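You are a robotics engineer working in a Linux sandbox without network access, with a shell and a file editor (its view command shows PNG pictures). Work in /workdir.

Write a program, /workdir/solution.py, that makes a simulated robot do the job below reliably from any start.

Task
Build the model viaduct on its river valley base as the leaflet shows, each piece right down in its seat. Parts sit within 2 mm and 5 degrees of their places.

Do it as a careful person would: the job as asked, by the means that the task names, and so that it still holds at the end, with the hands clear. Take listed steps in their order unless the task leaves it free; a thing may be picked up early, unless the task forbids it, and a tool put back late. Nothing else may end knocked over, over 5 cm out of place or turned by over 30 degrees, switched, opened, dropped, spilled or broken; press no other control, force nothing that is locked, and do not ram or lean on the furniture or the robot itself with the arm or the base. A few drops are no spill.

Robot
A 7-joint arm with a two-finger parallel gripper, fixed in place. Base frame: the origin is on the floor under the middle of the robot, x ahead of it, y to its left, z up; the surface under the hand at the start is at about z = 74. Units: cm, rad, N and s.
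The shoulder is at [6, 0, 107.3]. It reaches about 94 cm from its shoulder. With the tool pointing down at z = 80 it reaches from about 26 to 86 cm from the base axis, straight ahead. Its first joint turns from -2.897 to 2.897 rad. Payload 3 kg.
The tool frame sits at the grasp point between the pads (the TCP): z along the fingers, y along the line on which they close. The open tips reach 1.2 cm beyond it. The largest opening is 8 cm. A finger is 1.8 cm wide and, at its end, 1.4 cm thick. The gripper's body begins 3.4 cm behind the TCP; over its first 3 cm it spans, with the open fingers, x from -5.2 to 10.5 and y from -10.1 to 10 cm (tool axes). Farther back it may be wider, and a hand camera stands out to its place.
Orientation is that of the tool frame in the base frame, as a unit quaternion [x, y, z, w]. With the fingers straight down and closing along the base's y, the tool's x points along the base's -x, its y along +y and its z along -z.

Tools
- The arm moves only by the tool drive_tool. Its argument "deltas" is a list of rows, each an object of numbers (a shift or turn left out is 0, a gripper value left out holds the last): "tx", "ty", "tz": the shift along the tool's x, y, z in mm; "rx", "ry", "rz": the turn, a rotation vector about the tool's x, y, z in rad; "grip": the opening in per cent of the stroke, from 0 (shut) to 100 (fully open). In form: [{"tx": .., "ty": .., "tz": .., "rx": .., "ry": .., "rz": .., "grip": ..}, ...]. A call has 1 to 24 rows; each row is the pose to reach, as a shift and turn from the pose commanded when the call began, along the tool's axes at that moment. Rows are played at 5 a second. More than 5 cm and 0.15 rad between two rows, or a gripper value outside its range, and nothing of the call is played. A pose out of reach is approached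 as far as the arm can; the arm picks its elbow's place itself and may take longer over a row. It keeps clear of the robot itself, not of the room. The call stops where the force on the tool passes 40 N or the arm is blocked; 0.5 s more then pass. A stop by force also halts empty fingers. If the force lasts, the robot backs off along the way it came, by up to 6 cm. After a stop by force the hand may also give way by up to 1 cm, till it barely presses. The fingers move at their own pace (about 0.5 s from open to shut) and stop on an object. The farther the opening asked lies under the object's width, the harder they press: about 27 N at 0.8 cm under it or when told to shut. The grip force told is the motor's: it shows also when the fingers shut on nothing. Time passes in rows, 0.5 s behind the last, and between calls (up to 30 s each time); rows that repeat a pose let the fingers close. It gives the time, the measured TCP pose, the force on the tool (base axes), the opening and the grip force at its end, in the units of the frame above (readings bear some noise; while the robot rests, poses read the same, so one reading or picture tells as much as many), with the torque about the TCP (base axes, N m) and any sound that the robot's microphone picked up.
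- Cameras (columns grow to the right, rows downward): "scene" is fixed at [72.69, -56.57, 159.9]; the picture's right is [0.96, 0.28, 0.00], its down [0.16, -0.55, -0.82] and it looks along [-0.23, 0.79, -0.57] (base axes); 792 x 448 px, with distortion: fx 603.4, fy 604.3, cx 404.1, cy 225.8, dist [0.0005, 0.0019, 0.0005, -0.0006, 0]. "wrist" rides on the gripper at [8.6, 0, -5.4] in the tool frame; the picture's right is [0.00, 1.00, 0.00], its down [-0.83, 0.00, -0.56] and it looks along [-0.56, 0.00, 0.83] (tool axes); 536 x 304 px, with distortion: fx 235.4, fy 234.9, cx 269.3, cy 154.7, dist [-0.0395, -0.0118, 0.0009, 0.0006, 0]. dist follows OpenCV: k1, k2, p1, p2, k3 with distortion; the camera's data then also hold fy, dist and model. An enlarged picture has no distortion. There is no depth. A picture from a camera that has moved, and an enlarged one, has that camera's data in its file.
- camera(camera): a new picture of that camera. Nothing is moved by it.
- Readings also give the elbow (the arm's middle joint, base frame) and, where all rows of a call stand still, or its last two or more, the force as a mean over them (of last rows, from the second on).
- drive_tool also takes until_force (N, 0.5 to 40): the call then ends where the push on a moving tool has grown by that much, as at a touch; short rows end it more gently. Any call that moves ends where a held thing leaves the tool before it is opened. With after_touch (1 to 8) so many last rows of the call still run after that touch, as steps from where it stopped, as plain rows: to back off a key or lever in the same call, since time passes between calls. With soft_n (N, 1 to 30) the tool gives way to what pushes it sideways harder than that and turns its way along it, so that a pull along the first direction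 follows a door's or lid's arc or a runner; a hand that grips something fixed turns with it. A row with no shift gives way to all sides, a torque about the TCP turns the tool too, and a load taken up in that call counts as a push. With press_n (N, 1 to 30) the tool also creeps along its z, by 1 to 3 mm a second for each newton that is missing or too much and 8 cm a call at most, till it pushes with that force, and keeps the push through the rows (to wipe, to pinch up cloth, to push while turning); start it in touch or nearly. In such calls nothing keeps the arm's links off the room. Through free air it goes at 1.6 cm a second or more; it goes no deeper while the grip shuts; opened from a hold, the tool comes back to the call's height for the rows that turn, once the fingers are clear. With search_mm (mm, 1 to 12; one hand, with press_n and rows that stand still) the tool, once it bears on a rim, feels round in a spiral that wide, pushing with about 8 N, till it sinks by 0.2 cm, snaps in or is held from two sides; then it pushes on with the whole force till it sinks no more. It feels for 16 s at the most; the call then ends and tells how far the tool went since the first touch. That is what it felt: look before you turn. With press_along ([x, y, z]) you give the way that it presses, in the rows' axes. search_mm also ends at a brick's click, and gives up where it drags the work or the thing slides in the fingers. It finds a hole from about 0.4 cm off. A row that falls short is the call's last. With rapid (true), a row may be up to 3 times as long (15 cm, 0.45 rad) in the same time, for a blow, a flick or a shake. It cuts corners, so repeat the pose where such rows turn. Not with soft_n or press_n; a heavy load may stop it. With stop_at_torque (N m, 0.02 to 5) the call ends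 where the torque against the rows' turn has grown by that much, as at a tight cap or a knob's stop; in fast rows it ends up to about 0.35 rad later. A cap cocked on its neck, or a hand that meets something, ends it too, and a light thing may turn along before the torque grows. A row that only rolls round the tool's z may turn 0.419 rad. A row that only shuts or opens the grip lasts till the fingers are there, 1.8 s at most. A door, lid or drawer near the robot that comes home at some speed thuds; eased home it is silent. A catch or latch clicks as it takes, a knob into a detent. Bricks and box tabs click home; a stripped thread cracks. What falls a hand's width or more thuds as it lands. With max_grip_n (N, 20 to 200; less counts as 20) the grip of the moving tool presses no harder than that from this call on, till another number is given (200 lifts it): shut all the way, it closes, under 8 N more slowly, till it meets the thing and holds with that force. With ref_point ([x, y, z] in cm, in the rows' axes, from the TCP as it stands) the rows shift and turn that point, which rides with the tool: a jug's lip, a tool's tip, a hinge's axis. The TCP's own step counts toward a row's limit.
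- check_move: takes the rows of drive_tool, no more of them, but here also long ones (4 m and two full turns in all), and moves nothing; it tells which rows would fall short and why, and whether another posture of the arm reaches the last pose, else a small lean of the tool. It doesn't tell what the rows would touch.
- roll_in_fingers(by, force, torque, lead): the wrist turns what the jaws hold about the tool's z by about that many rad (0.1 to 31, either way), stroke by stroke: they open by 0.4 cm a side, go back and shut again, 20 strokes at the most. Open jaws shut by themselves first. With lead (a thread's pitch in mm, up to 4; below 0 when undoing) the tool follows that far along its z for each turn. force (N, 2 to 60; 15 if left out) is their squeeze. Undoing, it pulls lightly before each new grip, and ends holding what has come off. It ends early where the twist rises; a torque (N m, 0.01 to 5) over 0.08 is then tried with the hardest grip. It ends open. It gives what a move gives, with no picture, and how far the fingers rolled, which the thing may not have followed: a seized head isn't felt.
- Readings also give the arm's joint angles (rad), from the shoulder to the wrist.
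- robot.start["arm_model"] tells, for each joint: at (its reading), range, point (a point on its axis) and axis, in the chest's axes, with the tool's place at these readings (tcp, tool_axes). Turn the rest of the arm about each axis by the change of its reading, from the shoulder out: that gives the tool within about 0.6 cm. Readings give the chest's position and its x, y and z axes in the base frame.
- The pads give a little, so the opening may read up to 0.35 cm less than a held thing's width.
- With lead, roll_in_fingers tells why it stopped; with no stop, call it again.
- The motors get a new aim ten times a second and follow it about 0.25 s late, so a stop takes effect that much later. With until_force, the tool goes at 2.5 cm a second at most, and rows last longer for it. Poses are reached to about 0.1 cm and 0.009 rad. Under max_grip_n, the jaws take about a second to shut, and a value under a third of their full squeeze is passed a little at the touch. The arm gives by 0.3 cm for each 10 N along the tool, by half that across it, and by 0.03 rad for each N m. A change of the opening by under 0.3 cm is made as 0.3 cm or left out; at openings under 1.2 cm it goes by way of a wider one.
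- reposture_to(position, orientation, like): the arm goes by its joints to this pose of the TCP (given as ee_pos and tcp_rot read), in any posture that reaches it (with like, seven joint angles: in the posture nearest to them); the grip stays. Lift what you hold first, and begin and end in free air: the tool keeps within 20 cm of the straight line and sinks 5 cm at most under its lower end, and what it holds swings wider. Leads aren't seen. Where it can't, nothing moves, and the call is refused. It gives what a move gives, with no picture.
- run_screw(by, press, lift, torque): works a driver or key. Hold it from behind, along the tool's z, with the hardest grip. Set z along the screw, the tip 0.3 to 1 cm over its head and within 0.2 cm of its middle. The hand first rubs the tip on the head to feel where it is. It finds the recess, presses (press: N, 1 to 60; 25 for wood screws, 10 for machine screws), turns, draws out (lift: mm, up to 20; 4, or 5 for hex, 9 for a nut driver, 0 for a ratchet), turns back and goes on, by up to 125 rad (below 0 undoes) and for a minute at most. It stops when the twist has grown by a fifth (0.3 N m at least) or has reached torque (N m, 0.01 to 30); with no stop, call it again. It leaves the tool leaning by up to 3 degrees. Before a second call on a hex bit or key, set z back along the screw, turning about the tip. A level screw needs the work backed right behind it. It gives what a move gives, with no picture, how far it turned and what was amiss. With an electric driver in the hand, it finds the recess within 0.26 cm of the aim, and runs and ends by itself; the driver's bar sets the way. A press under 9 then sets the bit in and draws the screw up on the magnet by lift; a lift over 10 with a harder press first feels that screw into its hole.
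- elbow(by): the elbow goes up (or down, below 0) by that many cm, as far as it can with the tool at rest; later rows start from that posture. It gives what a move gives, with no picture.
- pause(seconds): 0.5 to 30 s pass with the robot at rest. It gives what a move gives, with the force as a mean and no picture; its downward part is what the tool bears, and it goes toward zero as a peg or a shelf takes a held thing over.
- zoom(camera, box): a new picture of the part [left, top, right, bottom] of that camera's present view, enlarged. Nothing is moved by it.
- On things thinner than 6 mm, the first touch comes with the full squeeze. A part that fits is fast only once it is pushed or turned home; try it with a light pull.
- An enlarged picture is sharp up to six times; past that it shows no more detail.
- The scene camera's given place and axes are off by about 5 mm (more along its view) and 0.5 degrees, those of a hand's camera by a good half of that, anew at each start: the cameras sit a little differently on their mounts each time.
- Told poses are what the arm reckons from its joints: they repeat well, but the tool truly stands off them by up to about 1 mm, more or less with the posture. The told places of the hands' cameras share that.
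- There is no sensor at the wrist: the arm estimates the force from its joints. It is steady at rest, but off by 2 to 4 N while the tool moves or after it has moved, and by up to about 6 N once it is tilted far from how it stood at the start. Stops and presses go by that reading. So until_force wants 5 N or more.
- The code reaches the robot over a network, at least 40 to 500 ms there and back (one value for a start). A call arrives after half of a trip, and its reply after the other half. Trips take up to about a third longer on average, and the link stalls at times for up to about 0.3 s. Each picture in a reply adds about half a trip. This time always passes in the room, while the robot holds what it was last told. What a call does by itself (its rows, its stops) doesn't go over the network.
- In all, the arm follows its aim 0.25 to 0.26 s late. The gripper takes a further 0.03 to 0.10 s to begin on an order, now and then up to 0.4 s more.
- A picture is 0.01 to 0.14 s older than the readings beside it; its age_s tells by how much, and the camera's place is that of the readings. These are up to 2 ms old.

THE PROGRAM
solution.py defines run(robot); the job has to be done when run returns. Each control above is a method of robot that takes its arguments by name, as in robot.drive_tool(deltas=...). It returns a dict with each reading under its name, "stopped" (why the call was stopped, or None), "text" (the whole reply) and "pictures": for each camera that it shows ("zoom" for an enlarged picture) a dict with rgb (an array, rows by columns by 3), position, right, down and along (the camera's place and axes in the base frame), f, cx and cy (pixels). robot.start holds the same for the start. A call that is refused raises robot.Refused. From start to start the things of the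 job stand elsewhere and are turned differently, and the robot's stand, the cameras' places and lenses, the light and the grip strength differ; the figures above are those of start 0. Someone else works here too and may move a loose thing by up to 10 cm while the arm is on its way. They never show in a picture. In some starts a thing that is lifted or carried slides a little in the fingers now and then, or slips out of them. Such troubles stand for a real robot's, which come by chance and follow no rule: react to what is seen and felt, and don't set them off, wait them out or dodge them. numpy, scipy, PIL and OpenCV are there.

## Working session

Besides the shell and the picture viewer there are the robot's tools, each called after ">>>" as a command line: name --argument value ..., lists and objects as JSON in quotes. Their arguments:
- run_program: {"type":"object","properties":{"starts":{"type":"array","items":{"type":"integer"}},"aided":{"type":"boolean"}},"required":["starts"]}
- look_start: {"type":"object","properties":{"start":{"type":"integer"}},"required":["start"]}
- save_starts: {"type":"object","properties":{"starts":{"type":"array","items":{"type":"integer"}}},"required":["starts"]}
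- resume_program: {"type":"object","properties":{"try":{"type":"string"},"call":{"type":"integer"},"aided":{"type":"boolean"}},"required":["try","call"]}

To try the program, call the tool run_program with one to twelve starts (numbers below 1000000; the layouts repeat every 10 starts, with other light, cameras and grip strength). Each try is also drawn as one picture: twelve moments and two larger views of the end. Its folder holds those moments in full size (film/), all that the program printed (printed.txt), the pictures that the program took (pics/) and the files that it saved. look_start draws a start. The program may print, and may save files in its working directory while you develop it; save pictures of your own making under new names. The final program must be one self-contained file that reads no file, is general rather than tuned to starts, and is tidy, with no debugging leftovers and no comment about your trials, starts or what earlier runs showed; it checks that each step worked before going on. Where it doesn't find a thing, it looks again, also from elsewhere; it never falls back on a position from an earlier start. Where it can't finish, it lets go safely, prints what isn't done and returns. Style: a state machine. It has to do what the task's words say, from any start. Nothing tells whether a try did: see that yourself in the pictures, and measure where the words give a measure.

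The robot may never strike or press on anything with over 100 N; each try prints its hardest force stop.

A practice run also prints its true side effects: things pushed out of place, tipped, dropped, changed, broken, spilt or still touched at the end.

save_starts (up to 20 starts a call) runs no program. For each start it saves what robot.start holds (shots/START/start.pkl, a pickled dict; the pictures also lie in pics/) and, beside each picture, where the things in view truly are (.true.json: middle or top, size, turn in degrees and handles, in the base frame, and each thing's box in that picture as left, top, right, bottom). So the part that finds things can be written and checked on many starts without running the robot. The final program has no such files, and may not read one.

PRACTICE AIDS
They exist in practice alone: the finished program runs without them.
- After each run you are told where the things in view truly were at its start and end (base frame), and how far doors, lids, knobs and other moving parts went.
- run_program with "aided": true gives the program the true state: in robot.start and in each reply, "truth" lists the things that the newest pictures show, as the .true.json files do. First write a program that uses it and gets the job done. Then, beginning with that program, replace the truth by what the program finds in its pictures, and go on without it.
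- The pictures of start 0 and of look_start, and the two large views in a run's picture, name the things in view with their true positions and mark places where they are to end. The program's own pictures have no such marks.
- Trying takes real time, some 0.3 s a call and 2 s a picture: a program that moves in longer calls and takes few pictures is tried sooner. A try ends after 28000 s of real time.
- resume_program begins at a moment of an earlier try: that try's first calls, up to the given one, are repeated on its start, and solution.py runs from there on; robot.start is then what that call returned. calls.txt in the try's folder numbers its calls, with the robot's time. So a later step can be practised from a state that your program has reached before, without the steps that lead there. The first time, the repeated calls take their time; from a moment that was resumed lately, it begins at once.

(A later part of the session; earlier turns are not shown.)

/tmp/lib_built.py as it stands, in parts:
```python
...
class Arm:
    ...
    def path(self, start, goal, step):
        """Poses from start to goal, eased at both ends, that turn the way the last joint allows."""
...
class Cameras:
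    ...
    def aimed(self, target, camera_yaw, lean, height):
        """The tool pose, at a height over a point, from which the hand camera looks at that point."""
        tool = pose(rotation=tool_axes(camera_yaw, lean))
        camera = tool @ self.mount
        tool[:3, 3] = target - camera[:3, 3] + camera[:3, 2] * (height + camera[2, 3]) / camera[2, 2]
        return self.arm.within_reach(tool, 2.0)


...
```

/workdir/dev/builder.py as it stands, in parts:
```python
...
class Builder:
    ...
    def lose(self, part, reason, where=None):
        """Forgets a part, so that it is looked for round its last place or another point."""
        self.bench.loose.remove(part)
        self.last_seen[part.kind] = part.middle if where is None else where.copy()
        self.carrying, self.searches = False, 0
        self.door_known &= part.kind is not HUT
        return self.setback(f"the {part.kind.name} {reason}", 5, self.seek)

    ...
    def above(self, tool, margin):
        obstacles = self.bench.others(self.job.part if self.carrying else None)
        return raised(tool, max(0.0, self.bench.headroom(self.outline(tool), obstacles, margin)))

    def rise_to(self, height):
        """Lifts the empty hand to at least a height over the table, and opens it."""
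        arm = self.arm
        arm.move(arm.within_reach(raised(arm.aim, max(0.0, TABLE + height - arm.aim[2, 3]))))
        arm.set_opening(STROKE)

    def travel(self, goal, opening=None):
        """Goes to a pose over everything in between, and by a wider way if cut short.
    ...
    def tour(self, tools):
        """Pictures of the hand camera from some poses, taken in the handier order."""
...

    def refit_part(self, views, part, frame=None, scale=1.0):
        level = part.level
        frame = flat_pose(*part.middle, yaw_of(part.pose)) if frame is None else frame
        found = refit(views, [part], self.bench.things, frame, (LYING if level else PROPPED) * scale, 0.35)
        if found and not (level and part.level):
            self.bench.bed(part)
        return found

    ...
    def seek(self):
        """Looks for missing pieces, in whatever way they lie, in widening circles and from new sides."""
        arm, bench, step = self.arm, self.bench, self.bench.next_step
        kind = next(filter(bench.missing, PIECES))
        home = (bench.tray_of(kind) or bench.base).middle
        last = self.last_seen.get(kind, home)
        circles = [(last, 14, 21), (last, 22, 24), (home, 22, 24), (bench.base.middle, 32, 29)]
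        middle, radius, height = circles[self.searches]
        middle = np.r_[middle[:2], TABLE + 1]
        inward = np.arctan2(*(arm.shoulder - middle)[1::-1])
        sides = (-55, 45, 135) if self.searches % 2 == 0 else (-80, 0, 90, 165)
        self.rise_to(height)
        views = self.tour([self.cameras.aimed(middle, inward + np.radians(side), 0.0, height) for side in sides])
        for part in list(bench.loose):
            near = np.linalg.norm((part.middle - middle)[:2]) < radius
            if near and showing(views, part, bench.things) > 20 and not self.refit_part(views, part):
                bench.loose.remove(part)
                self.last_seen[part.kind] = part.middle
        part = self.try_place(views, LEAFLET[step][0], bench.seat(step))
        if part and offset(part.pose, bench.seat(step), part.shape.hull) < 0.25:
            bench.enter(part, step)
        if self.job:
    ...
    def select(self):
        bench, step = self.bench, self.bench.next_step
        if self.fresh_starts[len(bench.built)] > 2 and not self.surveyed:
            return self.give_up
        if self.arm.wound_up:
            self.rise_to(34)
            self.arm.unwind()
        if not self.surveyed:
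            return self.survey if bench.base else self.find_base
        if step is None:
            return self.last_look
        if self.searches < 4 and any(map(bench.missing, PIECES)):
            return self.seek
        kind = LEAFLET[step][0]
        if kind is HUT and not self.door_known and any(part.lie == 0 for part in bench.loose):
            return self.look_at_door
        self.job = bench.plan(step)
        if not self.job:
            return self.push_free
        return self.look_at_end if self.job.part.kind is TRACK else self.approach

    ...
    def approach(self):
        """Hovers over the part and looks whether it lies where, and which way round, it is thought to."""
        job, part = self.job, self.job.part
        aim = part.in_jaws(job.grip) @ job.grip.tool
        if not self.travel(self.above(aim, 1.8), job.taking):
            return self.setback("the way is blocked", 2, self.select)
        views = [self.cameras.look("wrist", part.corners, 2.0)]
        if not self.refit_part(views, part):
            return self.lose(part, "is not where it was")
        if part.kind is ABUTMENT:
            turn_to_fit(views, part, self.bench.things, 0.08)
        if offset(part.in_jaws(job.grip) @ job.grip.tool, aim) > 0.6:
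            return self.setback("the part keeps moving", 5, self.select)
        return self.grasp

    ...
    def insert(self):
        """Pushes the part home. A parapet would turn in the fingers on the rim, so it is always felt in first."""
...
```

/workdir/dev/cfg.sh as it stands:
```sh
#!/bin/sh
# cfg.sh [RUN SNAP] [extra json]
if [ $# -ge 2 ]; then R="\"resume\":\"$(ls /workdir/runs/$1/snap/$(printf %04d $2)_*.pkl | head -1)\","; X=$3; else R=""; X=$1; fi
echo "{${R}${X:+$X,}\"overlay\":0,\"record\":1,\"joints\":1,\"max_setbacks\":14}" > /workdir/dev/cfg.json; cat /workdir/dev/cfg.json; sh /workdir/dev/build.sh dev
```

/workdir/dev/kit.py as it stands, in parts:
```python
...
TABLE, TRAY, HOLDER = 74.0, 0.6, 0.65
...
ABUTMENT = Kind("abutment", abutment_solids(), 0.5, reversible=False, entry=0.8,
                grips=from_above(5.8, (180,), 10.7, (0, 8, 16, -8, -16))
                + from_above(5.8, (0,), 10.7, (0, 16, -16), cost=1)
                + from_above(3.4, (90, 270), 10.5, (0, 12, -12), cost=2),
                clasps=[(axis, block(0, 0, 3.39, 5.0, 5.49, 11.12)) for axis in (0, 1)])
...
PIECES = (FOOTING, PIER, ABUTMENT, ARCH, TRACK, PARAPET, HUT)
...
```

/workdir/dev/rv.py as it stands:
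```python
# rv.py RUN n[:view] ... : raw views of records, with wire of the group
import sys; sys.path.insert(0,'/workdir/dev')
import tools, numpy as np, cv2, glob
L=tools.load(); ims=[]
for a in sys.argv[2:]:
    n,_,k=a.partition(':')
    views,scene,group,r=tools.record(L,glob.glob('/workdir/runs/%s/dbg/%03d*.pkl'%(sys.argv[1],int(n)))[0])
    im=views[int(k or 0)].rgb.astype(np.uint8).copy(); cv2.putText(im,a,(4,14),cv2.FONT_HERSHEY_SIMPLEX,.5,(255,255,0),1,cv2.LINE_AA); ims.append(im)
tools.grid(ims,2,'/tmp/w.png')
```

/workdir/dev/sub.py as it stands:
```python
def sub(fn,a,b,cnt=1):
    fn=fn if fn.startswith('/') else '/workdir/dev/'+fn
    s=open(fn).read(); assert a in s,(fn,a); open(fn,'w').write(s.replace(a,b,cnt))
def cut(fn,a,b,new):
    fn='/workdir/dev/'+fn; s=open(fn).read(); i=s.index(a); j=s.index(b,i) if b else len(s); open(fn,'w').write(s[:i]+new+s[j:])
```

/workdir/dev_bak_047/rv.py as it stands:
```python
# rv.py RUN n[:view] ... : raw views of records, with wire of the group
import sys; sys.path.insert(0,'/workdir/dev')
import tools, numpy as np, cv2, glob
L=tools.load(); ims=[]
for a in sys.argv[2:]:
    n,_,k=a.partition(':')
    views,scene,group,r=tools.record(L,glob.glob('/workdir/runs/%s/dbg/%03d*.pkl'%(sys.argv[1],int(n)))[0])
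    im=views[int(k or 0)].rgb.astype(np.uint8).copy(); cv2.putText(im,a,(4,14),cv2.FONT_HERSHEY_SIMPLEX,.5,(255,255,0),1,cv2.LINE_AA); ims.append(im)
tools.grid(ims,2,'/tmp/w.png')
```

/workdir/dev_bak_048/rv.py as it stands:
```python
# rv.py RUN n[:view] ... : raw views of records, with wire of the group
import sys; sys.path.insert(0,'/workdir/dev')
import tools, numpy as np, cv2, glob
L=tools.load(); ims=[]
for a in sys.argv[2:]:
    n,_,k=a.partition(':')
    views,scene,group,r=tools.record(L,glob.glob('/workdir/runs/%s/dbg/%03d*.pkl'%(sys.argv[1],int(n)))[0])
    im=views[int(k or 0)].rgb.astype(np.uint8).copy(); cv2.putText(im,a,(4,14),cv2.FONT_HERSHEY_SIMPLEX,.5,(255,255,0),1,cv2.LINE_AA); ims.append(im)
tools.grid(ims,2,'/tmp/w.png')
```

```bash
cd /workdir; cat dev/devhook.py; grep -n "SETBACK\|DROPPED" runs/052_start106/log.txt | head -30;  grep -n "SETBACK\|DROPPED" runs/052_start111/log.txt | head -30
```

```text
"""dev-only logging: log.txt, overlays in dbg/, pickled views, state snapshots for resume"""
import os, time, json, pickle, types, traceback, io, zlib
import numpy as np, cv2
import tools
class Stop(Exception): pass
def f(a,n=2): return '['+' '.join('%.*f'%(n,x) for x in np.ravel(a))+']'
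def wrap(G):
    L=types.SimpleNamespace(**G); G['print']=lambda *a:None if str(a[0]).startswith('After') else print(*a)
    def run(robot):
        cfg=json.load(open('/workdir/dev/cfg.json'))
        os.makedirs('dbg',exist_ok=True); os.makedirs('snap',exist_ok=True)
        fh=open('log.txt','w'); t0=time.time(); S=types.SimpleNamespace(calls=0,n=0,clock=0,state='',depth=0,notes=[])
        def log(*a): print(*a,file=fh,flush=True)
        statics={}
        for k in [v for v in G.values() if isinstance(v,L.Kind)]+list(L.TRAYS):
            statics['k'+k.name]=k; statics['s'+k.name]=k.shape
            for i,g in enumerate(k.grips): statics['g%s%d'%(k.name,i)]=g
        statics['top']=L.TOP; statics['finger']=L.FINGER; statics['palm']=L.PALM
        for k,v in G.items():
            if isinstance(v,type) and v.__module__==L.Kind.__module__: statics['c'+k]=v
        class Proxy:
            Refused=robot.Refused; start=robot.start
            def __getattr__(s,name):
                fn=getattr(robot,name)
                def call(**kw):
                    S.calls+=1; r=fn(**kw); S.clock=r.get('clock',S.clock)
                    if name!='zoom' and 'ee_pos' in r:
                        opt={k:v for k,v in kw.items() if k!='deltas'}
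                        T=L.pose(r['ee_pos'],L.Rotation.from_quat(r['tcp_rot']).as_matrix())
                        log('   #%d %s n=%d %s -> %s yaw%.1f lean%.1f F%s gap%.2f/%.0f'%(S.calls,name[:5],len(kw.get('deltas',())),opt or '',f(r['ee_pos']),np.degrees(L.yaw_of(T)),np.degrees(np.arccos(min(1,-T[2,2]))),f(r['contact_force'],1),r['finger_gap'],r['gripper_force']),'J'+f(r['joint angles'],1) if cfg.get('joints') else '',('STOP '+str(r['stopped'])) if r['stopped'] else '', ('SOUND '+str(r['sound'])) if r.get('sound') else '')
                        if r['stopped'] or cfg.get('text'): log('      TEXT',r['text'][:260].replace('\n',' | '))
                    return r
                return call
        proxy=Proxy(); statics['robot']=proxy
        names={id(v):k[1:] for k,v in statics.items() if k[0]=='s'}
        ids={id(v):k for k,v in statics.items()}
        class P(pickle.Pickler):
            def persistent_id(s,o): return ids.get(id(o))
        class U(pickle.Unpickler):
            def persistent_load(s,k): return statics[k]
        def dump(o,path):
            b=io.BytesIO(); P(b).dump(o); open(path,'wb').write(zlib.compress(b.getvalue(),1))
        def slim(v): return dict(rgb=v.rgb.astype(np.uint8),f=v.f,centre=v.centre,pose=v.pose,screens=[('finger' if b.shape is L.FINGER else 'palm' if b.shape is L.PALM else 'link',b.pose) for b in v.screens])
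        loc0,search0,cal0=G['locate'],G['search'],G['calibrate']
        def locate(views,group,scene,frame,sigma,*a,**k):
            if S.depth: return loc0(views,group,scene,frame,sigma,*a,**k)
            before=group[0].pose.copy(); t=time.time()
            rec=dict(views=[slim(v) for v in views],scene=[(names[id(b.shape)],b.pose.copy(),b in group) for b in list(scene)+[g for g in group if g not in scene]],frame=frame,sigma=sigma) if cfg.get('record') else None
            q=loc0(views,group,scene,frame,sigma,*a,**k); S.n+=1
            tw=L.pose_twist(L.inverse(frame)@group[0].pose@L.inverse(before)@frame)
            name=names[id(group[0].shape)]+('' if hasattr(group[0],'kind') else '(cam)')
            log('   L%03d %s q=%.2f d=%s r=%s (%.1fs)'%(S.n,name,q,f(tw[:3]),f(np.degrees(tw[3:]),1),time.time()-t))
            if rec: rec['q']=q; open('dbg/%03d.pkl'%S.n,'wb').write(zlib.compress(pickle.dumps(rec),1))
            if cfg.get('overlay') or q<0.6:
                sc=[b for b in scene if b not in group]+list(group)
                tools.grid([tools.overlay(L,v,sc,1,group,'L%d %s %s %.2f'%(S.n,S.state,name,q)) for v in views],min(2,len(views)),'dbg/%03d.jpg'%S.n)
            return q
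        def search(views,kind,scene,spots,*a,**k):
            S.depth+=1; t=time.time()
            try: r=search0(views,kind,scene,spots,*a,**k)
            finally: S.depth-=1
            if 'tilt' in k:
                S.n+=1; log('   S%03d'%S.n)
                open('dbg/%03d_search.pkl'%S.n,'wb').write(zlib.compress(pickle.dumps(dict(views=[slim(v) for v in views],scene=[(b.kind.name,b.pose.copy(),b in r) for b in list(scene)+r],ground=S.ground,kind=kind.name)),1))
                tools.grid([tools.overlay(L,v,list(scene)+r,1,r,'S%d %s'%(S.n,kind.name)) for v in views],2,'dbg/%03d_search.jpg'%S.n)
            log('   search %s spots=%d views=%d (%.1fs):'%(kind.name,0,len(views),time.time()-t),' '.join(f(p.pose[:3,3])+'%.1f'%np.degrees(L.yaw_of(p.pose))+('' if p.pose[2,2]>.99 else 'TILT%.0f'%np.degrees(np.arccos(np.clip(p.pose[2,2],-1,1)))) for p in r))
            return r
        def calibrate(views,bodies,known):
            t=time.time(); S.n+=1
            if cfg.get('record'): open('dbg/%03d_cal.pkl'%S.n,'wb').write(zlib.compress(pickle.dumps(dict(views=[slim(v) for v in views],scene=[(b.kind.name,b.pose.copy(),True) for b in bodies],known=known)),1))
            c=cal0(views,bodies,known); rise=0; tw=L.pose_twist(known@c)
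            log('   calibrate %s %s rise %.3f (%.1fs)'%(f(tw[:3],3),f(tw[3:],4),rise,time.time()-t))
            if cfg.get('overlay'): tools.grid([tools.overlay(L,v,bodies,1) for v in views],3,'dbg/%03d_cal.jpg'%S.n)
            return c
        G.update(locate=locate,search=search,calibrate=calibrate)
        pf0=L.Bench.places_to_fall
        def pf(self,kind,middle,radius):
            S.ground=(middle,radius); return pf0(self,kind,middle,radius)
        L.Bench.places_to_fall=pf
        B=L.Builder; sb0=B.setback; fo0=L.Arm.follow
        def follow(self,poses,*a,**k):
            r=fo0(self,poses,*a,**k); log('      miss',f(self.tool[:3,3]-poses[-1][:3,3]),f(L.turn_vector(self.tool[:3,:3]@poses[-1][:3,:3].T)*1000,0)) if len(poses) else 0; return r
        L.Arm.follow=follow
        def setback(self,reason,*a,**k):
            log('!! SETBACK',reason); S.notes.append('%d:%s'%(len(self.bench.built),reason)); return sb0(self,reason,*a,**k)
        B.setback=setback
        try:
            if cfg.get('resume'):
                b=B.__new__(B); d,name=U(io.BytesIO(zlib.decompress(open(cfg['resume'],'rb').read()))).load(); b.__dict__.update(d)
                [b.__dict__.setdefault(k,v) for k,v in dict(last_seen={},surveyed=True,door_known=False,fresh_starts=L.Counter()).items()]; b.arm.__dict__.setdefault('wound_up',False); b.bench.__dict__.setdefault('pulled',False); b.bench.__dict__.setdefault('no_room',[]); b.job and b.job.__dict__.setdefault('tow',[]); [p.__dict__.setdefault(k,v) for p in b.bench.things for k,v in dict(stopovers=0,tries=0,failed_grips=L.Counter()).items()]; b.job and [b.job.__dict__.setdefault(k,v) for k,v in dict(tries=0,gripped=b.job.held,origin=b.job.part.pose).items()]
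                state=getattr(b,cfg.get('resume_state') or name); S.calls=int(os.path.basename(cfg['resume']).split('_')[0])
            else:
                b=B(proxy); state=b.first_state() if hasattr(b,'first_state') else b.find_base
                for fr in b.cameras.frames.values(): fr.rgb=None
            while state:
                S.state=state.__name__; j=b.job
                log('%s  [built %d, clock %.0f, real %.0f, call %d]'%(S.state.upper(),len(b.bench.built),S.clock,time.time()-t0,S.calls),
                    '%s step %s at %s lean %.0f open %s'%(j.part.kind.name,j.step,f(j.part.pose[:3,3]),np.degrees(np.arccos(-j.grip.tool[2,2])),f([j.taking,j.leaving],1)) if j and S.state=='approach' else '')
                if S.state in cfg.get('snap',['select','align']): dump((b.__dict__,S.state),'snap/%04d_%s.pkl'%(S.calls,S.state))
                if S.state=='select' and len(b.bench.built)>=cfg.get('stop_built',99): break
                if len(S.notes)>cfg.get('max_setbacks',99): break
                if cfg.get('stop_stuck') and S.notes and 'can be taken' in S.notes[-1]: break
                if S.state=='select' and any(p.lie or p.up[2]<.9997 for p in b.bench.loose): log('   LOOSE',' '.join('%s%s lie%d up%.0f'%(p.kind.name[:7],f(p.middle,1),p.lie,np.degrees(np.arccos(min(1,p.up[2])))) for p in b.bench.loose if p.lie or p.up[2]<.9997))
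                if 'hook' in cfg:
                    import importlib; state=importlib.import_module(cfg['hook']).before(L,b,state,S,log,cfg) or state
                state=b.advance(state) if hasattr(b,'advance') else state()
            print('built %d calls %d clock %.0f real %.0f'%(len(b.bench.built),S.calls,S.clock,time.time()-t0),'; '.join(S.notes)[:600])
        except Exception:
            log(traceback.format_exc()); print(traceback.format_exc()[-900:])
        finally:
            G.update(locate=loc0,search=search0,calibrate=cal0); B.setback=sb0; L.Arm.follow=fo0; L.Bench.places_to_fall=pf0; fh.close()
    return run
59:DROPPED pier footing row 4 of 15 [47.4 36.5 82.5]
60:!! SETBACK the pier footing slipped out
130:!! SETBACK the pier footing is not where it was
159:!! SETBACK the part keeps moving
943:DROPPED hut row 11 of 20 [37.  52.1 85.5]
944:!! SETBACK the hut slipped out
1026:!! SETBACK the hut slipped out
1056:!! SETBACK the hut is not where it was
1083:!! SETBACK the hut is not where it was
1110:!! SETBACK the hut is not where it was
1137:!! SETBACK the hut is not where it was
1164:!! SETBACK the hut is not where it was
1191:!! SETBACK the hut is not where it was
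1250:!! SETBACK the hut is not where it was
1277:!! SETBACK the hut is not where it was
98:DROPPED pier footing row 5 of 15 [47.5 39.7 82.5]
99:!! SETBACK the pier footing slipped out
246:!! SETBACK the pier footing had to be pushed free
285:!! SETBACK the pier footing slipped out
707:DROPPED arch row 6 of 16 [ 26.   71.5 101. ]
708:!! SETBACK the arch slipped out
735:!! SETBACK the arch is not where it was
763:!! SETBACK the arch is not where it was
791:!! SETBACK the arch is not where it was
838:!! SETBACK no arch can be taken
913:!! SETBACK the arch is not where it was
957:!! SETBACK no arch can be taken
1036:!! SETBACK no arch can be taken
```

```bash
cd /workdir; python3 dev/rv.py 052_start107 68 65; python3 dev/q.py 052_start106 "hut slipped" 75 | cut -c1-200
```

```text
!! SETBACK the hut slipped out
SEEK b16 
   #385 n=5  -> [37.03 52.05 94.96] yaw-133.1 lean19.7 F[1.5 0.6 1.0] gap0/16  
   #386 n=2  -> [37.07 52.04 94.95] yaw-133.2 lean19.7 F[1.5 0.5 1.0] gap7.94/0  
   #387 n=11  -> [27.76 51.35 95.97] yaw-175.6 lean0.4 F[-0.2 0.0 0.9] gap7.94/0  
   #389 n=20  -> [39.39 43.19 95.98] yaw-75.8 lean0.1 F[-0.9 0.5 0.5] gap7.94/0  
   #391 n=18  -> [46.07 54.47 96.03] yaw14.4 lean0.2 F[-1.1 0.5 1.1] gap7.94/0  
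   L334 hut q=0.02 d=[0 0.01 0.01] r=[-0.0 0.0 -0.0] (+3, best 0.14 after d=[0 0 -0.01] r=[0.0 -0.0 -0.0])
   S338
   search hut spots=0 views=3: [42.33 48.41 76.88]-103.8TILT148
SELECT b16 
   LOOSE hut[41.5 48.6 75.4] lie3 up0
APPROACH b16 hut step None at [42.32 48.43 76.82] lean 130 open [5.4 5.4]
   #393 n=24  -> [43.70 50.97 96.08] yaw-106.1 lean11.0 F[-0.5 0.2 1.1] gap5.45/0  
   #394 n=21  -> [42.02 48.47 91.11] yaw166.4 lean18.5 F[-0.5 0.8 1.7] gap5.45/0  
   L339 hut q=0.67 d=[0 0.02 -0.01] r=[-0.0 0.0 0.0] (+1, best 0.67)
GRASP b16 
   #396 n=24 uf8 -> [42.01 48.53 79.38] yaw166.4 lean18.5 F[0.1 0.2 0.1] gap5.45/0  
   #397 n=6 uf8 -> [42.00 48.49 77.14] yaw166.4 lean18.5 F[1.6 0.7 1.2] gap5.45/0  
   #398 n=2  -> [41.99 48.51 77.17] yaw166.1 lean18.5 F[0.4 0.4 0.6] gap3.58/21  
   L341 hut q=0.35 d=[-0.01 0.03 -0.02] r=[0.1 0.5 0.0] (+3, best 0.36)
CARRY b16 
   #400 n=3  -> [41.97 48.50 78.60] yaw166.1 lean18.5 F[2.7 0.5 0.5] gap3.58/21  
   #401 n=24  -> [37.20 43.99 80.60] yaw-119.9 lean11.3 F[-2.0 1.0 0.4] gap3.58/21  
   #402 n=19  -> [32.38 39.58 79.89] yaw-45.0 lean40.9 F[1.0 0.0 1.7] gap3.58/22  
SET_DOWN b16 
   L345 hut q=0.68 d=[0 0 0.02] r=[-0.0 -0.0 0.0] (+1, best 0.68)
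   #404 n=6 uf8 -> [32.40 39.54 77.96] yaw-45.0 lean40.9 F[0.6 -1.7 2.1] gap3.58/21  
   #405 n=4 uf8 -> [32.41 39.59 76.57] yaw-45.0 lean40.9 F[0.1 -1.7 1.8] gap3.58/21  
   #406 n=10 uf6 -> [32.37 39.62 76.41] yaw-45.0 lean40.9 F[0.6 -0.9 2.8] gap3.58/21 STOP row 5: the force on the tool changed by as mu
RELEASE b16 
   #407 n=2  -> [32.37 39.62 76.40] yaw-45.0 lean40.9 F[0.7 -1.1 2.1] gap5.38/0  
   #408 n=5  -> [32.38 39.60 80.43] yaw-45.0 lean40.9 F[0.4 -0.5 1.4] gap5.38/0  
VERIFY b16 
   L347 hut q=0.69 d=[0.02 0.13 0.07] r=[-0.0 -0.0 -0.2] (+1, best 0.70)
SELECT b16 
   LOOSE hut[33.5 38.4 75.9] lie2 up0
APPROACH b16 hut step None at [32.38 39.57 75.84] lean 55 open [5.4 5.4]
   #411 n=23  -> [34.25 37.68 80.53] yaw-45.0 lean33.0 F[-1.9 0.2 0.5] gap5.38/0  
   L349 hut q=0.67 d=[0.01 -0.04 -0.03] r=[-0.0 0.0 -0.0] (+1, best 0.67)
GRASP b16 
   #413 n=9 uf8 -> [34.30 37.71 76.59] yaw-45.0 lean33.0 F[-3.1 2.1 -0.8] gap5.38/0  
   #414 n=2  -> [34.29 37.72 76.60] yaw-45.1 lean32.9 F[-3.2 2.0 -0.9] gap3.75/21  
   L351 hut q=0.53 d=[0.02 0.02 -0.02] r=[0.1 0.0 -0.0] (+3, best 0.57)
CARRY b16 
   #416 n=3  -> [34.31 37.71 78.07] yaw-45.0 lean32.9 F[-2.2 0.1 -0.4] gap3.75/21  
   #417 n=24  -> [38.18 36.70 80.46] yaw-70.4 lean18.4 F[-0.2 1.3 0.2] gap0/15 STOP row 11: the held thing left the tool; the commanded
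!! SETBACK the hut slipped out
SEEK b16 
   #418 n=7  -> [38.13 36.66 94.94] yaw-70.4 lean18.4 F[0.0 0.3 0.1] gap0/14  
   #419 n=2  -> [38.17 36.67 95.00] yaw-70.4 lean18.4 F[-0.2 0.9 -0.1] gap7.99/0  
   #420 n=18  -> [47.44 37.37 96.02] yaw4.0 lean0.2 F[-0.5 0.0 0.5] gap7.99/0  
   #422 n=18  -> [38.81 27.49 96.01] yaw-86.2 lean0.3 F[-1.0 2.0 1.3] gap7.99/0  
   #424 n=20  -> [28.99 37.71 96.04] yaw173.6 lean0.4 F[-0.5 1.3 0.6] gap7.99/0  
   L355 hut q=0.01 d=[0 0.01 0.02] r=[-0.0 0.0 -0.0] (+3, best 0.01)
   S359
   search hut spots=0 views=3: [36.99 37.20 77.38]22.6TILT148
SELECT b16 
   LOOSE hut[37.3 36.4 76.0] lie3 up0
APPROACH b16 hut step None at [36.98 37.19 77.37] lean 140 open [5.4 5.4]
   #426 n=24  -> [37.29 35.88 96.02] yaw-70.7 lean8.3 F[-0.2 1.1 0.8] gap5.39/0  
   #427 n=9  -> [37.50 35.80 78.24] yaw-67.3 lean8.5 F[-1.1 0.6 -0.8] gap5.39/0  
   L360 hut q=0.27 d=[-0.02 0.01 0.03] r=[-0.0 -0.0 2.5] (+5, best 0.29)
!! SETBACK the hut is not where it was
SEEK b16 
   #429 n=8  -> [37.50 35.79 95.01] yaw-67.3 lean8.5 F[-0.4 0.4 -1.2] gap5.39/0  
   #430 n=2  -> [37.51 35.80 95.01] yaw-67.3 lean8.5 F[-0.4 0.4 -0.8] gap7.99/0  
   #431 n=16  -> [46.63 37.10 96.03] yaw4.1 lean0.3 F[-2.1 1.1 0.0] gap7.99/0  
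   #433 n=18  -> [38.04 27.10 95.96] yaw-85.9 lean0.3 F[-0.1 -0.4 0.7] gap7.99/0  
   #435 n=20  -> [28.06 37.33 96.01] yaw174.0 lean0.3 F[-0.1 1.7 0.3] gap7.99/0  
   L366 hut q=0.01 d=[0 0.01 0.02] r=[-0.0 0.0 -0.0] (+2, best 0.76 after d=[-0.01 0.01 -0.02] r=[0.0 0.1 -0.1])
SELECT b16 
   LOOSE hut[37.3 36.4 76.0] lie3 up0
APPROACH b16 hut step None at [36.97 37.19 77.39] lean 140 open [5.4 5.4]
   #437 n=24  -> [37.29 35.88 96.00] yaw-70.8 lean8.3 F[-1.6 0.9 0.3] gap5.39/0  
```

View /tmp/w.png

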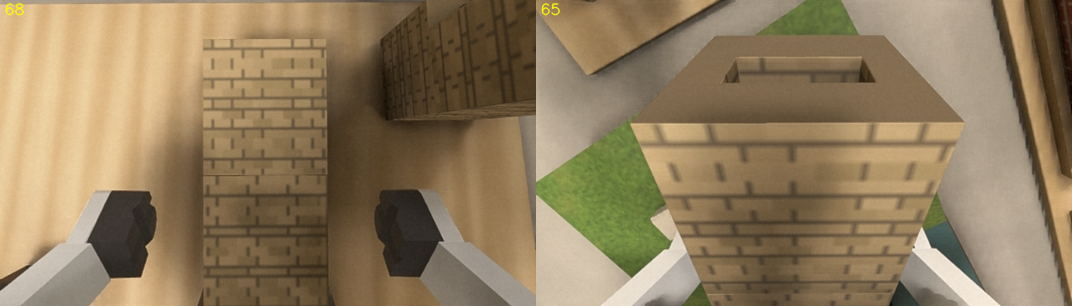

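```bash
cd /workdir; ls runs/052_start106/dbg | grep -E "^(359|36[0-6])" | tr '\n' ' '; python3 - <<'E'
import cv2,numpy as np
a=cv2.imread('/workdir/runs/052_start106/dbg/360.jpg'); b=cv2.imread('/workdir/runs/052_start106/dbg/359_search.jpg')
print(a.shape,b.shape)
w=max(a.shape[1],b.shape[1])
p=lambda i: np.pad(i,((0,0),(0,w-i.shape[1]),(0,0)))
cv2.imwrite('/tmp/w.png',np.vstack([p(a),p(b)]))
E
```

```text
359_search.jpg 359_search.pkl 360.jpg 360.pkl 361.jpg 361.pkl 362.jpg 362.pkl 363.jpg 363.pkl 364.jpg 364.pkl 365.jpg 365.pkl 366.jpg 366.pkl (306, 536, 3) (612, 1072, 3)
```

View /tmp/w.png

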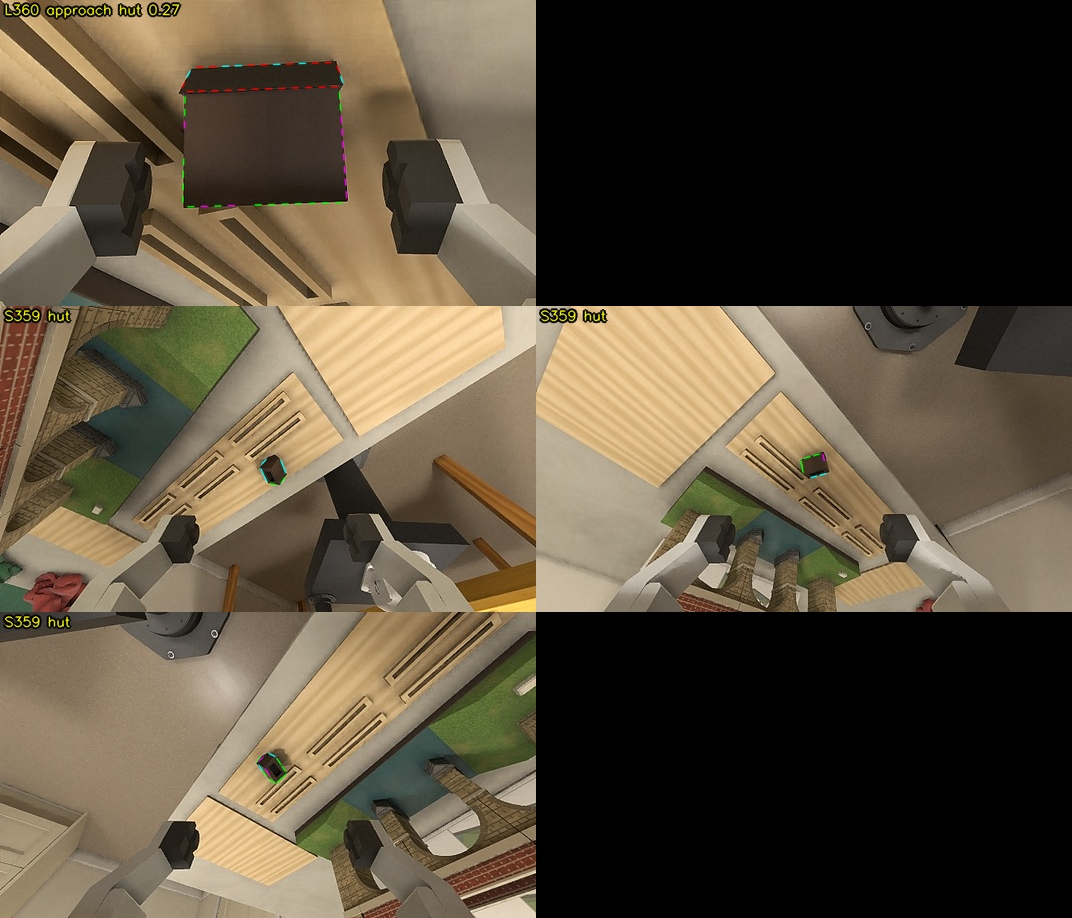

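```bash
cd /workdir; python3 - <<'E'
import sys; sys.path.insert(0,'dev')
from sub import sub
sub('dev/builder.py','''    def refit_part(self, views, part, frame=None, scale=1.0):''','''    def look_from_all_round(self, point, height=21, sides=(-55, 45, 135)):
        """Pictures of the table round a point, from sides that are given in degrees off the way to the shoulder."""
        middle, inward = np.r_[point[:2], TABLE + 1], np.arctan2(*(self.arm.shoulder - point)[1::-1])
        self.rise_to(height)
        return self.tour([self.cameras.aimed(middle, inward + np.radians(side), 0.0, height) for side in sides])

    def refit_part(self, views, part, frame=None, scale=1.0):''')
sub('dev/builder.py','''        arm, bench, step = self.arm, self.bench, self.bench.next_step
        kind = next(filter(bench.missing, PIECES))''','''        bench, step = self.bench, self.bench.next_step
        kind = next(filter(bench.missing, PIECES))''')
sub('dev/builder.py','''        middle = np.r_[middle[:2], TABLE + 1]
        inward = np.arctan2(*(arm.shoulder - middle)[1::-1])
        sides = (-55, 45, 135) if self.searches % 2 == 0 else (-80, 0, 90, 165)
        self.rise_to(height)
        views = self.tour([self.cameras.aimed(middle, inward + np.radians(side), 0.0, height) for side in sides])
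''','''        sides = (-55, 45, 135) if self.searches % 2 == 0 else (-80, 0, 90, 165)
        views = self.look_from_all_round(middle, height, sides)
''')
sub('dev/builder.py','''        """Hovers over the part and looks whether it lies where, and which way round, it is thought to."""
''','''        """Hovers over the part and looks whether it lies where, and which way round, it is thought to.

        A part that does not stand out from there is looked at from other sides."""
''')
sub('dev/builder.py','''        if not self.refit_part(views, part):
            return self.lose(part, "is not where it was")
        if part.kind is ABUTMENT:''','''        if not self.refit_part(views, part):
            views = self.look_from_all_round(part.middle)
            if not (self.refit_part(views, part) and self.travel(self.above(aim, 1.8), job.taking)):
                return self.lose(part, "is not where it was")
        if part.kind is ABUTMENT:''')
E
sh dev/cfg.sh 052_start107 116 '"stop_built":6,"hook":"hk_home"'; cat dev/hk_home.py; cat dev/hk_stress.py; sed -n 1,220p dev/kit.py
```

```text
{"resume":"/workdir/runs/052_start107/snap/0116_select.pkl","stop_built":6,"hook":"hk_home","overlay":0,"record":1,"joints":1,"max_setbacks":14}
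2118 ../solution.py
"""dev-only: in a resumed run, robot.start is the moment of resuming"""
def before(L,b,state,S,log,cfg):
    st=type(b.arm.robot).start
    st['ee_pos']=[21.88, 44.33, 108.18]; st['tcp_rot']=[0.0, 1.0, 0.0, 0.0]; st['joint angles']=[1.216, -0.237, 0.01, 2.306, 0.002, 1.073, 1.223]
"""dev-only: lets go of loads at random moments of the carry, to practise the recovery"""
import numpy as np, os, re
def before(L,b,state,S,log,cfg):
    if not hasattr(S,'rng'):
        seed=int(re.findall(r'\d+',os.getcwd())[-1])*1000+cfg.get('seed',0)
        S.rng=np.random.default_rng(seed); S.drops=0; S.done=set()
        steps=cfg.get('steps',list(range(17))); 
        S.steps=set(S.rng.choice(steps,min(len(steps),cfg.get('count',2)),replace=False).tolist()); log('STRESS steps',S.steps)
    if S.state!='carry' or b.job.step not in S.steps: return None
    S.steps.discard(b.job.step)
    def carry():
        arm=b.arm; arm.slide(L.UP*1.5,0.7)
        way=arm.way(arm.aim,b.above(b.hover(0),1.0),lambda p:b.above(p,2.5)[2,3],0.7,0.7)
        k=int(S.rng.integers(1,max(2,min(22,int(len(way)*cfg.get('upto',0.8))))))
        rows=[]
        for i,p in enumerate(way[:k+2]):
            tw=L.pose_twist(L.inverse(arm.aim)@p)*(10,10,10,1,1,1); rows.append(dict(zip(("tx","ty","tz","rx","ry","rz"),tw.tolist())))
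            if i>=k: rows[-1]['grip']=min(100,100*(b.job.grip.width+0.8)/8)
        arm.note(arm.robot.drive_tool(deltas=rows)); arm.aim=arm.tool; arm.set_opening(0)
        log('DROPPED',b.job.part.kind.name,'row',k,'of',len(way),np.round(arm.tool[:3,3],1)); S.notes.append('(drop %d/%d z%.0f)'%(k,len(way),arm.tool[2,3]))
        return b.slipped_out() if b.dropped() else b.carry
    carry.__name__='carry'
    return carry


# ---------------------------------------------------------------- the kit

SIDES, HALF_TURN = (-1, 1), flat_pose(0, 0, 0, np.pi)
RIVER, BANK, SPRINGING, DECK = 1.42, 3.62, 9.1, 15.7
AXIS, SPAN = 2.0, 10.8
TABLE, TRAY, HOLDER = 74.0, 0.6, 0.65


def base_solids():
    solids = [(block(0, 0, 43.95, 14.85, 0, 1.36), "soil"), (block(0, 0, 17.04, 14.85, 1.36, 1.44), "water"),
              (peg(-17.5, -4.98, 2.16, 1.18, 3.63, 0.67, 0.15), "pale")]
    for side in SIDES:
        bank = [(side * x, z) for x, z in ((8.52, 1.36), (8.52, 1.44), (13.5, 3.63), (21.9, 3.63), (21.9, 1.36))]
        solids += [(extrude(bank, 1, -7.4, 7.4), "grass"),
                   (peg(side * SPAN / 2, AXIS, 1.35, 2.96, 1.44, 0.78, 0.15), "pale"),
                   (peg(side * 17.5, AXIS, 1.35, 2.96, 3.63, 0.78, 0.15), "pale")]
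    return solids


def footing_solids():
    cutwaters = [(0, side * 4.3, z) for side in SIDES for z in (0, 1.6)]
    return [(np.vstack([block(0, 0, 3.2, 5.6, 0, 2.2), cutwaters]), "granite"),
            (peg(0, 0, 1.35, 2.96, 2.2, 0.78, 0.15), "pale")]


def pier_solids():
    ribs = [(peg(side * 0.65, 0, 0.57, 2.36, 5.49, 0.6, 0.14), "pale") for side in SIDES]
    return [(block(0, 0, 2.5, 5.0, 0, 5.14), "stone"), (block(0, 0, 2.79, 5.28, 5.14, 5.49), "pale")] + ribs


def abutment_solids():
    """The ledge that carries an arch points along -x."""
    solids = [(block(-0.63, 0, 4.65, 5.0, 0, 5.49), "stone"), (block(0, 0, 3.39, 5.0, 5.49, 11.12), "stone"),
              (block(0, 0, 3.39, 5.79, 11.12, 12.09), "pale"), (peg(0, 0, 1.1, 1.18, 12.09, 0.6, 0.14), "pale"),
              (peg(-2.33, 0, 0.57, 2.36, 5.49, 0.6, 0.14), "pale")]
    for side in SIDES:
        solids += [(block(0.05, side * 2.43, 3.3, 0.75, 12.09, 14.33), "stone"),
                   (block(0.05, side * 2.43, 3.39, 0.83, 14.33, 14.59), "pale")]
    return solids


def arch_solids():
    curve = [(4.17 * np.cos(angle), 0.8 + 4.17 * np.sin(angle)) for angle in np.linspace(0, np.pi, 11)]
    solids = [(extrude([a, b, (b[0], 5.65), (a[0], 5.65)], 1, -2.5, 2.5), "stone") for a, b in zip(curve, curve[1:])]
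    for side in SIDES:
        solids += [(block(side * 4.765, 0, 1.19, 5.0, 0, 5.65), "stone"),
                   (block(0, side * 2.3, 9.7, 0.58, 6.5, 6.62), "slot")]
    return solids + [(block(0, 0, 10.72, 5.79, 5.65, 6.61), "pale")]


def track_solids():
    rails = [(block(0, side * 0.875, 39, 0.13, 1.24, 1.31), "rail") for side in SIDES]
    return [(block(0, 0, 39, 3.39, 0, 0.8), "ballast")] + rails


def parapet_solids():
    """The origin is at the foot of the wall, above the tongue."""
    return [(peg(0, 0, 9.6, 0.55, 0, 0.6, 0.13) * (1, 1, -1), "pale"), (block(0, 0, 10.72, 0.59, 0, 2.02), "brick"),
            (block(0, 0, 10.72, 0.61, 2.02, 2.21), "pale")]


def hut_solids():
    """The door and the window face -y."""
    return [(block(0, 0, 3.6, 2.4, 0, 2.51), "timber"),
            (extrude([(-1.3, 2.51), (1.3, 2.51), (0, 3.31)], 0, -1.9, 1.9), "slate"),
            (block(-0.8, -1.2, 1.0, 0.04, 0.01, 2.2), "door"), (block(0.8, -1.2, 1.0, 0.04, 1.1, 2.01), "glass")]


def tray_solids(length, width, holders=()):
    return [(block(0, 0, length, width, 0, TRAY), "wood")] + [
        (block(x, y, 11.2, 1.58, TRAY, TRAY + HOLDER), "wood") for x, y in holders]


class Grip:
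    """A way to hold a part: the tool's pose in the part's frame and the width between the pads.

    `lies` numbers those of the part's lies in which it can be taken and left so."""

    def __init__(self, tool, width, cost, lies=(0,)):
        self.tool, self.width, self.cost, self.lies = tool, width, cost, set(lies)


def tool_axes(camera_yaw, lean=0.0):
    """Fingers down, the camera towards a yaw; a positive lean lowers the camera."""
    return turn(UP * camera_yaw) @ np.diag([1.0, -1.0, -1.0]) @ turn((0, -lean, 0))


def from_above(width, camera_yaws, tips, leans, shifts=(0,), cost=0.0):
    """Grips on an upright part, with the finger tips reaching down to a height on it. Angles in degrees."""
    grips = []
    for yaw, lean, shift in product(np.radians(camera_yaws), np.radians(leans), shifts):
        height = tips + 1.2 * np.cos(lean) + 0.9 * abs(np.sin(lean))
        tool = pose((shift * np.cos(yaw), shift * np.sin(yaw), height), tool_axes(yaw, lean))
        grips.append(Grip(tool, width, cost + abs(lean) / 0.21 + abs(shift) / 1.5))
    return grips


class Kind:
    """A kind of thing.

    grain       the size of the details by which it is searched for
    reversible  whether it looks the same turned end for end
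    entry       the depth to which it goes into its seat
    grips       those by which it is put into its seat
    clasps      boxes whose two faces across an axis the jaws can close on, as (axis, corners)
    lies        the ways it can be set down, upright first
    rests       those of them in which it may be found after a fall"""

    def __init__(self, name, solids, grain, reversible=True, entry=0.0, grips=(), clasps=(), steadiness=0.3):
        self.name, self.shape, self.grain, self.reversible = name, Shape(solids), grain, reversible
        self.entry, self.grips, self.clasps = entry, grips, clasps
        self.turn_grain = 1.2 * grain / self.shape.radius
        self.skin = self.shape.skin(0.8)
        self.foot = self.shape.hull[self.shape.hull[:, 2] < 0.05]
        self.ends = [np.eye(4), HALF_TURN] if reversible else [np.eye(4)]
        self.lies = self.distinct(self.shape.rests(steadiness) if grips else (), self.ends[:1])
        self.rests = self.distinct(self.shape.rests(0.3) if grips else (), self.ends)

    def distinct(self, lies, ends):
        kept = [pose(-UP * self.shape.low[2])]
        for lie in lies:
            if all(lie[2, :3] @ (known @ end)[2, :3] < 0.98 for known, end in product(kept, ends)):
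                kept.append(lie)
        return kept


class Part(Body):
    def __init__(self, kind, place):
        super().__init__(kind.shape, place)
        self.kind, self.stopovers, self.tries, self.failed_grips = kind, 0, 0, Counter()

    @property
    def lie(self):
        """The number of the nearest of its kind's lies."""
        return int(np.argmax([lie[2, :3] @ self.pose[2, :3] for lie in self.kind.lies]))

    @property
    def up(self):
        """The direction in it that would point straight up if it were not propped."""
        return self.pose[:3, :3] @ self.kind.lies[self.lie][2, :3]

    @property
    def level(self):
        return self.up[2] > 0.9997

    def turned(self, rotation):
        return pose(self.middle, rotation) @ pose(-self.middle) @ self.pose

    def in_jaws(self, grip):
        """The pose it takes in a grip: the hand leans sideways only so far, and the jaws turn it the rest."""
        closing = self.pose[:3, :3] @ grip.tool[:3, 1]
        slope = np.arcsin(closing[2].clip(-1, 1))
        return self.pose if abs(slope) < 0.2 else self.turned(
            turn(unit(np.cross(UP, closing)) * (slope - 0.2 * np.sign(slope))))

    def overlaps(self, bodies, depth=0.2):
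        """Whether it reaches into one of some bodies, or coincides with one of its own kind."""
        for body in bodies:
            if body is not self and body.kind not in TRAYS:
                distance = body.distance(apply(self.pose, self.kind.skin), 0.2)
                if np.mean(distance < -depth) > 0.02 or (body.kind is self.kind and np.mean(distance < 0.05) > 0.22):
                    return True
        return False


TOP = Shape([(block(0, 0, 400, 400, -2, 0), "table")])
BASE = Kind("base", base_solids(), 1.3, reversible=False)
FOOTING = Kind("pier footing", footing_solids(), 0.45, entry=0.8,
               grips=from_above(3.2, (90, 270), 0.4, (0, 12, -12)) + from_above(1.35, (90, 270), 2.37, (0,), cost=4),
               clasps=[(0, block(0, 0, 3.2, 5.6, 0, 2.2)), (1, block(0, 0, 1.35, 2.96, 2.2, 2.9)),
                       (2, block(0, 0, 1.1, 2.7, 0, 2.98))])
PIER = Kind("pier", pier_solids(), 0.4, entry=0.8,
            grips=from_above(2.5, (90, 270), 2.7, (0, 12, -12)),
            clasps=[(axis, block(0, 0, 2.5, 5.0, 0, 5.14)) for axis in (0, 1)])
ABUTMENT = Kind("abutment", abutment_solids(), 0.5, reversible=False, entry=0.8,
                grips=from_above(5.8, (180,), 10.7, (0, 8, 16, -8, -16))
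                + from_above(5.8, (0,), 10.7, (0, 16, -16), cost=1)
                + from_above(3.4, (90, 270), 10.5, (0, 12, -12), cost=2),
                clasps=[(axis, block(0, 0, 3.39, 5.0, 5.49, 11.12)) for axis in (0, 1)])
ARCH = Kind("arch", arch_solids(), 0.45, entry=0.6,
            grips=from_above(5.8, (0, 180), 5.1, (0, 10, 20, 25, 30, 35, 40, -10, -20), (0, 1.5, 3, 4.2)),
            clasps=[(1, block(0, 0, 10.72, 5.79, 5.65, 6.61))]
            + [(axis, block(side * 4.765, 0, 1.19, 5.0, 0, 6.61)) for side in SIDES for axis in (1, 2)])
TRACK = Kind("track", track_solids(), 0.7, entry=0.6, grips=from_above(3.4, (0, 180), 0.22, (0,), (0, 7, -7)))
PARAPET = Kind("parapet", parapet_solids(), 0.3, entry=0.6, steadiness=0.04,
               grips=from_above(0.6, (0, 180), 1.5, (0, 8, 14, -8, -14)),
               clasps=[(1, block(0, 0, 10.72, 0.6, 0, 2.21)), (2, block(0, 0, 9.3, 0.6, -0.6, 2.21))])
HUT = Kind("hut", hut_solids(), 0.35, reversible=False, entry=0.7,
           grips=from_above(3.8, (270,), 1.0, (15, 20, 25, 30)),
           clasps=[(axis, block(0, 0, 3.6, 2.4, 0, 2.51)) for axis in (0, 1)])

PIECES = (FOOTING, PIER, ABUTMENT, ARCH, TRACK, PARAPET, HUT)

# A point on the hut's door and one on the plain wall beside it.
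DOOR_AND_WALL = ((-0.8, -1.2, 0.6), (0.8, -1.2, 0.6))

HOLDERS = [(x, y) for x in (-14, 0, 14) for y in (1.2, 4.82)]
TRACK_TRAY = Kind("track tray", tray_solids(44, 13, HOLDERS), 1.2)
TRAYS = {
    Kind("masonry tray", tray_solids(19, 31), 1.2): (ABUTMENT, PIER, FOOTING, HUT),
    Kind("arch tray", tray_solids(17, 31), 1.2): (ARCH,),
    TRACK_TRAY: (TRACK, PARAPET),
}

# The leaflet's steps 2 to 8: each piece and its seat in the frame of the base.
LEAFLET = (
    [(FOOTING, flat_pose(side * SPAN / 2, AXIS, RIVER)) for side in SIDES]
    + [(PIER, flat_pose(side * SPAN / 2, AXIS, BANK)) for side in SIDES]
    + [(ABUTMENT, flat_pose(17.9, AXIS, BANK)), (ABUTMENT, flat_pose(-17.9, AXIS, BANK, np.pi))]
    + [(ARCH, flat_pose(bay * SPAN, AXIS, SPRINGING)) for bay in (-1, 1, 0)]
    + [(TRACK, flat_pose(0, AXIS, DECK))]
    + [(PARAPET, flat_pose(bay * SPAN, AXIS + side * 2.3, DECK)) for side in (1, -1) for bay in (-1, 1, 0)]
    + [(HUT, flat_pose(-17.5, -4.98, BANK))]
)Traceback (most recent call last):
  File "<stdin>", line 3, in <module>
  File "/workdir/dev/sub.py", line 3, in sub
    s=open(fn).read(); assert a in s,(fn,a); open(fn,'w').write(s.replace(a,b,cnt))
      ~~~~^^^^
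FileNotFoundError: [Errno 2] No such file or directory: '/workdir/dev/dev/builder.py'
```

```bash
cd /workdir; cat dev/sub.py; python3 - <<'E'
import sys; sys.path.insert(0,'dev')
from sub import sub
sub('builder.py','''    def refit_part(self, views, part, frame=None, scale=1.0):''','''    def look_from_all_round(self, point, height=21, sides=(-55, 45, 135)):
        """Pictures of the table round a point, from sides that are given in degrees off the way to the shoulder."""
        middle, inward = np.r_[point[:2], TABLE + 1], np.arctan2(*(self.arm.shoulder - point)[1::-1])
        self.rise_to(height)
        return self.tour([self.cameras.aimed(middle, inward + np.radians(side), 0.0, height) for side in sides])

    def refit_part(self, views, part, frame=None, scale=1.0):''')
sub('builder.py','''        arm, bench, step = self.arm, self.bench, self.bench.next_step
        kind = next(filter(bench.missing, PIECES))''','''        bench, step = self.bench, self.bench.next_step
        kind = next(filter(bench.missing, PIECES))''')
sub('builder.py','''        middle = np.r_[middle[:2], TABLE + 1]
        inward = np.arctan2(*(arm.shoulder - middle)[1::-1])
        sides = (-55, 45, 135) if self.searches % 2 == 0 else (-80, 0, 90, 165)
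        self.rise_to(height)
        views = self.tour([self.cameras.aimed(middle, inward + np.radians(side), 0.0, height) for side in sides])
''','''        sides = (-55, 45, 135) if self.searches % 2 == 0 else (-80, 0, 90, 165)
        views = self.look_from_all_round(middle, height, sides)
''')
sub('builder.py','''        """Hovers over the part and looks whether it lies where, and which way round, it is thought to."""
''','''        """Hovers over the part and looks whether it lies where, and which way round, it is thought to.

        A part that does not stand out from there is looked at from other sides."""
''')
sub('builder.py','''        if not self.refit_part(views, part):
            return self.lose(part, "is not where it was")
        if part.kind is ABUTMENT:''','''        if not self.refit_part(views, part):
            views = self.look_from_all_round(part.middle)
            if not (self.refit_part(views, part) and self.travel(self.above(aim, 1.8), job.taking)):
                return self.lose(part, "is not where it was")
        if part.kind is ABUTMENT:''')
E
sh dev/cfg.sh 052_start107 116 '"stop_built":6,"hook":"hk_home"'; grep -n "middle" dev/builder.py | sed -n 1,40p | grep -n "places_to_fall\|near ="
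```

```text
def sub(fn,a,b,cnt=1):
    fn=fn if fn.startswith('/') else '/workdir/dev/'+fn
    s=open(fn).read(); assert a in s,(fn,a); open(fn,'w').write(s.replace(a,b,cnt))
def cut(fn,a,b,new):
    fn='/workdir/dev/'+fn; s=open(fn).read(); i=s.index(a); j=s.index(b,i) if b else len(s); open(fn,'w').write(s[:i]+new+s[j:])
{"resume":"/workdir/runs/052_start107/snap/0116_select.pkl","stop_built":6,"hook":"hk_home","overlay":0,"record":1,"joints":1,"max_setbacks":14}
2125 ../solution.py
9:239:            near = np.linalg.norm((part.middle - middle)[:2]) < radius
11:249:            places = bench.places_to_fall(kind, middle, radius)
```

>>> resume_program --try "052_start107" --call 116

```text
start 107: the program ran to its end; ended at 430 s after 82 calls; force stops 0; side effects: none; picture: runs/053_start107/film.png
truly, at the start (base frame, cm): river valley base middle [45.9, 58.3, 76.2], turned -40.0 degrees; pier footing middle [52.1, 25.2, 76.1], turned -45.0 degrees; viaduct pier middle [60.8, 31.1, 77.6], turned -45.0 degrees; viaduct abutment middle [67.3, 38.7, 81.9], turned -45.0 degrees; pier footing middle [56.5, 20.9, 76.1], turned -45.0 degrees; viaduct pier middle [66.5, 25.5, 77.6], turned -45.0 degrees; viaduct abutment middle [73.8, 32.2, 81.9], turned -45.0 degrees; viaduct arch middle [7.5, 69.0, 77.9], turned -47.0 degrees; viaduct arch middle [15.1, 76.1, 77.9], turned -47.0 degrees; viaduct arch middle [22.7, 83.2, 77.9], turned -47.0 degrees; ballasted track middle [29.9, 41.8, 75.2], turned -44.0 degrees; brick parapet middle [23.4, 55.2, 76.0], turned -44.0 degrees; brick parapet middle [33.5, 45.5, 76.0], turned -44.0 degrees; brick parapet middle [43.6, 35.8, 76.0], turned -44.0 degrees; brick parapet middle [25.9, 57.8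, 76.0], turned -44.0 degrees; brick parapet middle [36.0, 48.1, 76.0], turned -44.0 degrees
truly, at the end (base frame, cm): river valley base middle [45.9, 58.3, 76.2], turned -40.0 degrees; pier footing middle [43.0, 63.3, 76.9], turned -40.0 degrees; viaduct pier middle [43.0, 63.3, 80.6], turned -40.0 degrees; viaduct abutment middle [33.9, 70.9, 84.9], turned 140.0 degrees; pier footing middle [51.3, 56.4, 76.9], turned -40.0 degrees; viaduct pier middle [51.3, 56.4, 80.6], turned -41.0 degrees; viaduct abutment middle [60.5, 48.8, 84.9], turned -40.0 degrees; viaduct arch middle [7.5, 69.0, 77.9], turned -47.0 degrees; viaduct arch middle [15.1, 76.1, 77.9], turned -47.0 degrees; viaduct arch middle [60.1, 29.1, 77.9], turned -75.0 degrees; ballasted track middle [29.9, 41.8, 75.2], turned -44.0 degrees; brick parapet middle [23.4, 55.2, 76.0], turned -44.0 degrees; brick parapet middle [33.5, 45.5, 76.0], turned -44.0 degrees; brick parapet middle [43.6, 35.8, 76.0], turned -44.0 degrees; brick parapet middle [25.9, 57.8, 76.0], turned -44.0 degrees; brick parapet middle [36.0, 48.1, 76.0], turned -44.0 degrees
built 6 calls 198 clock 429 real 238
```

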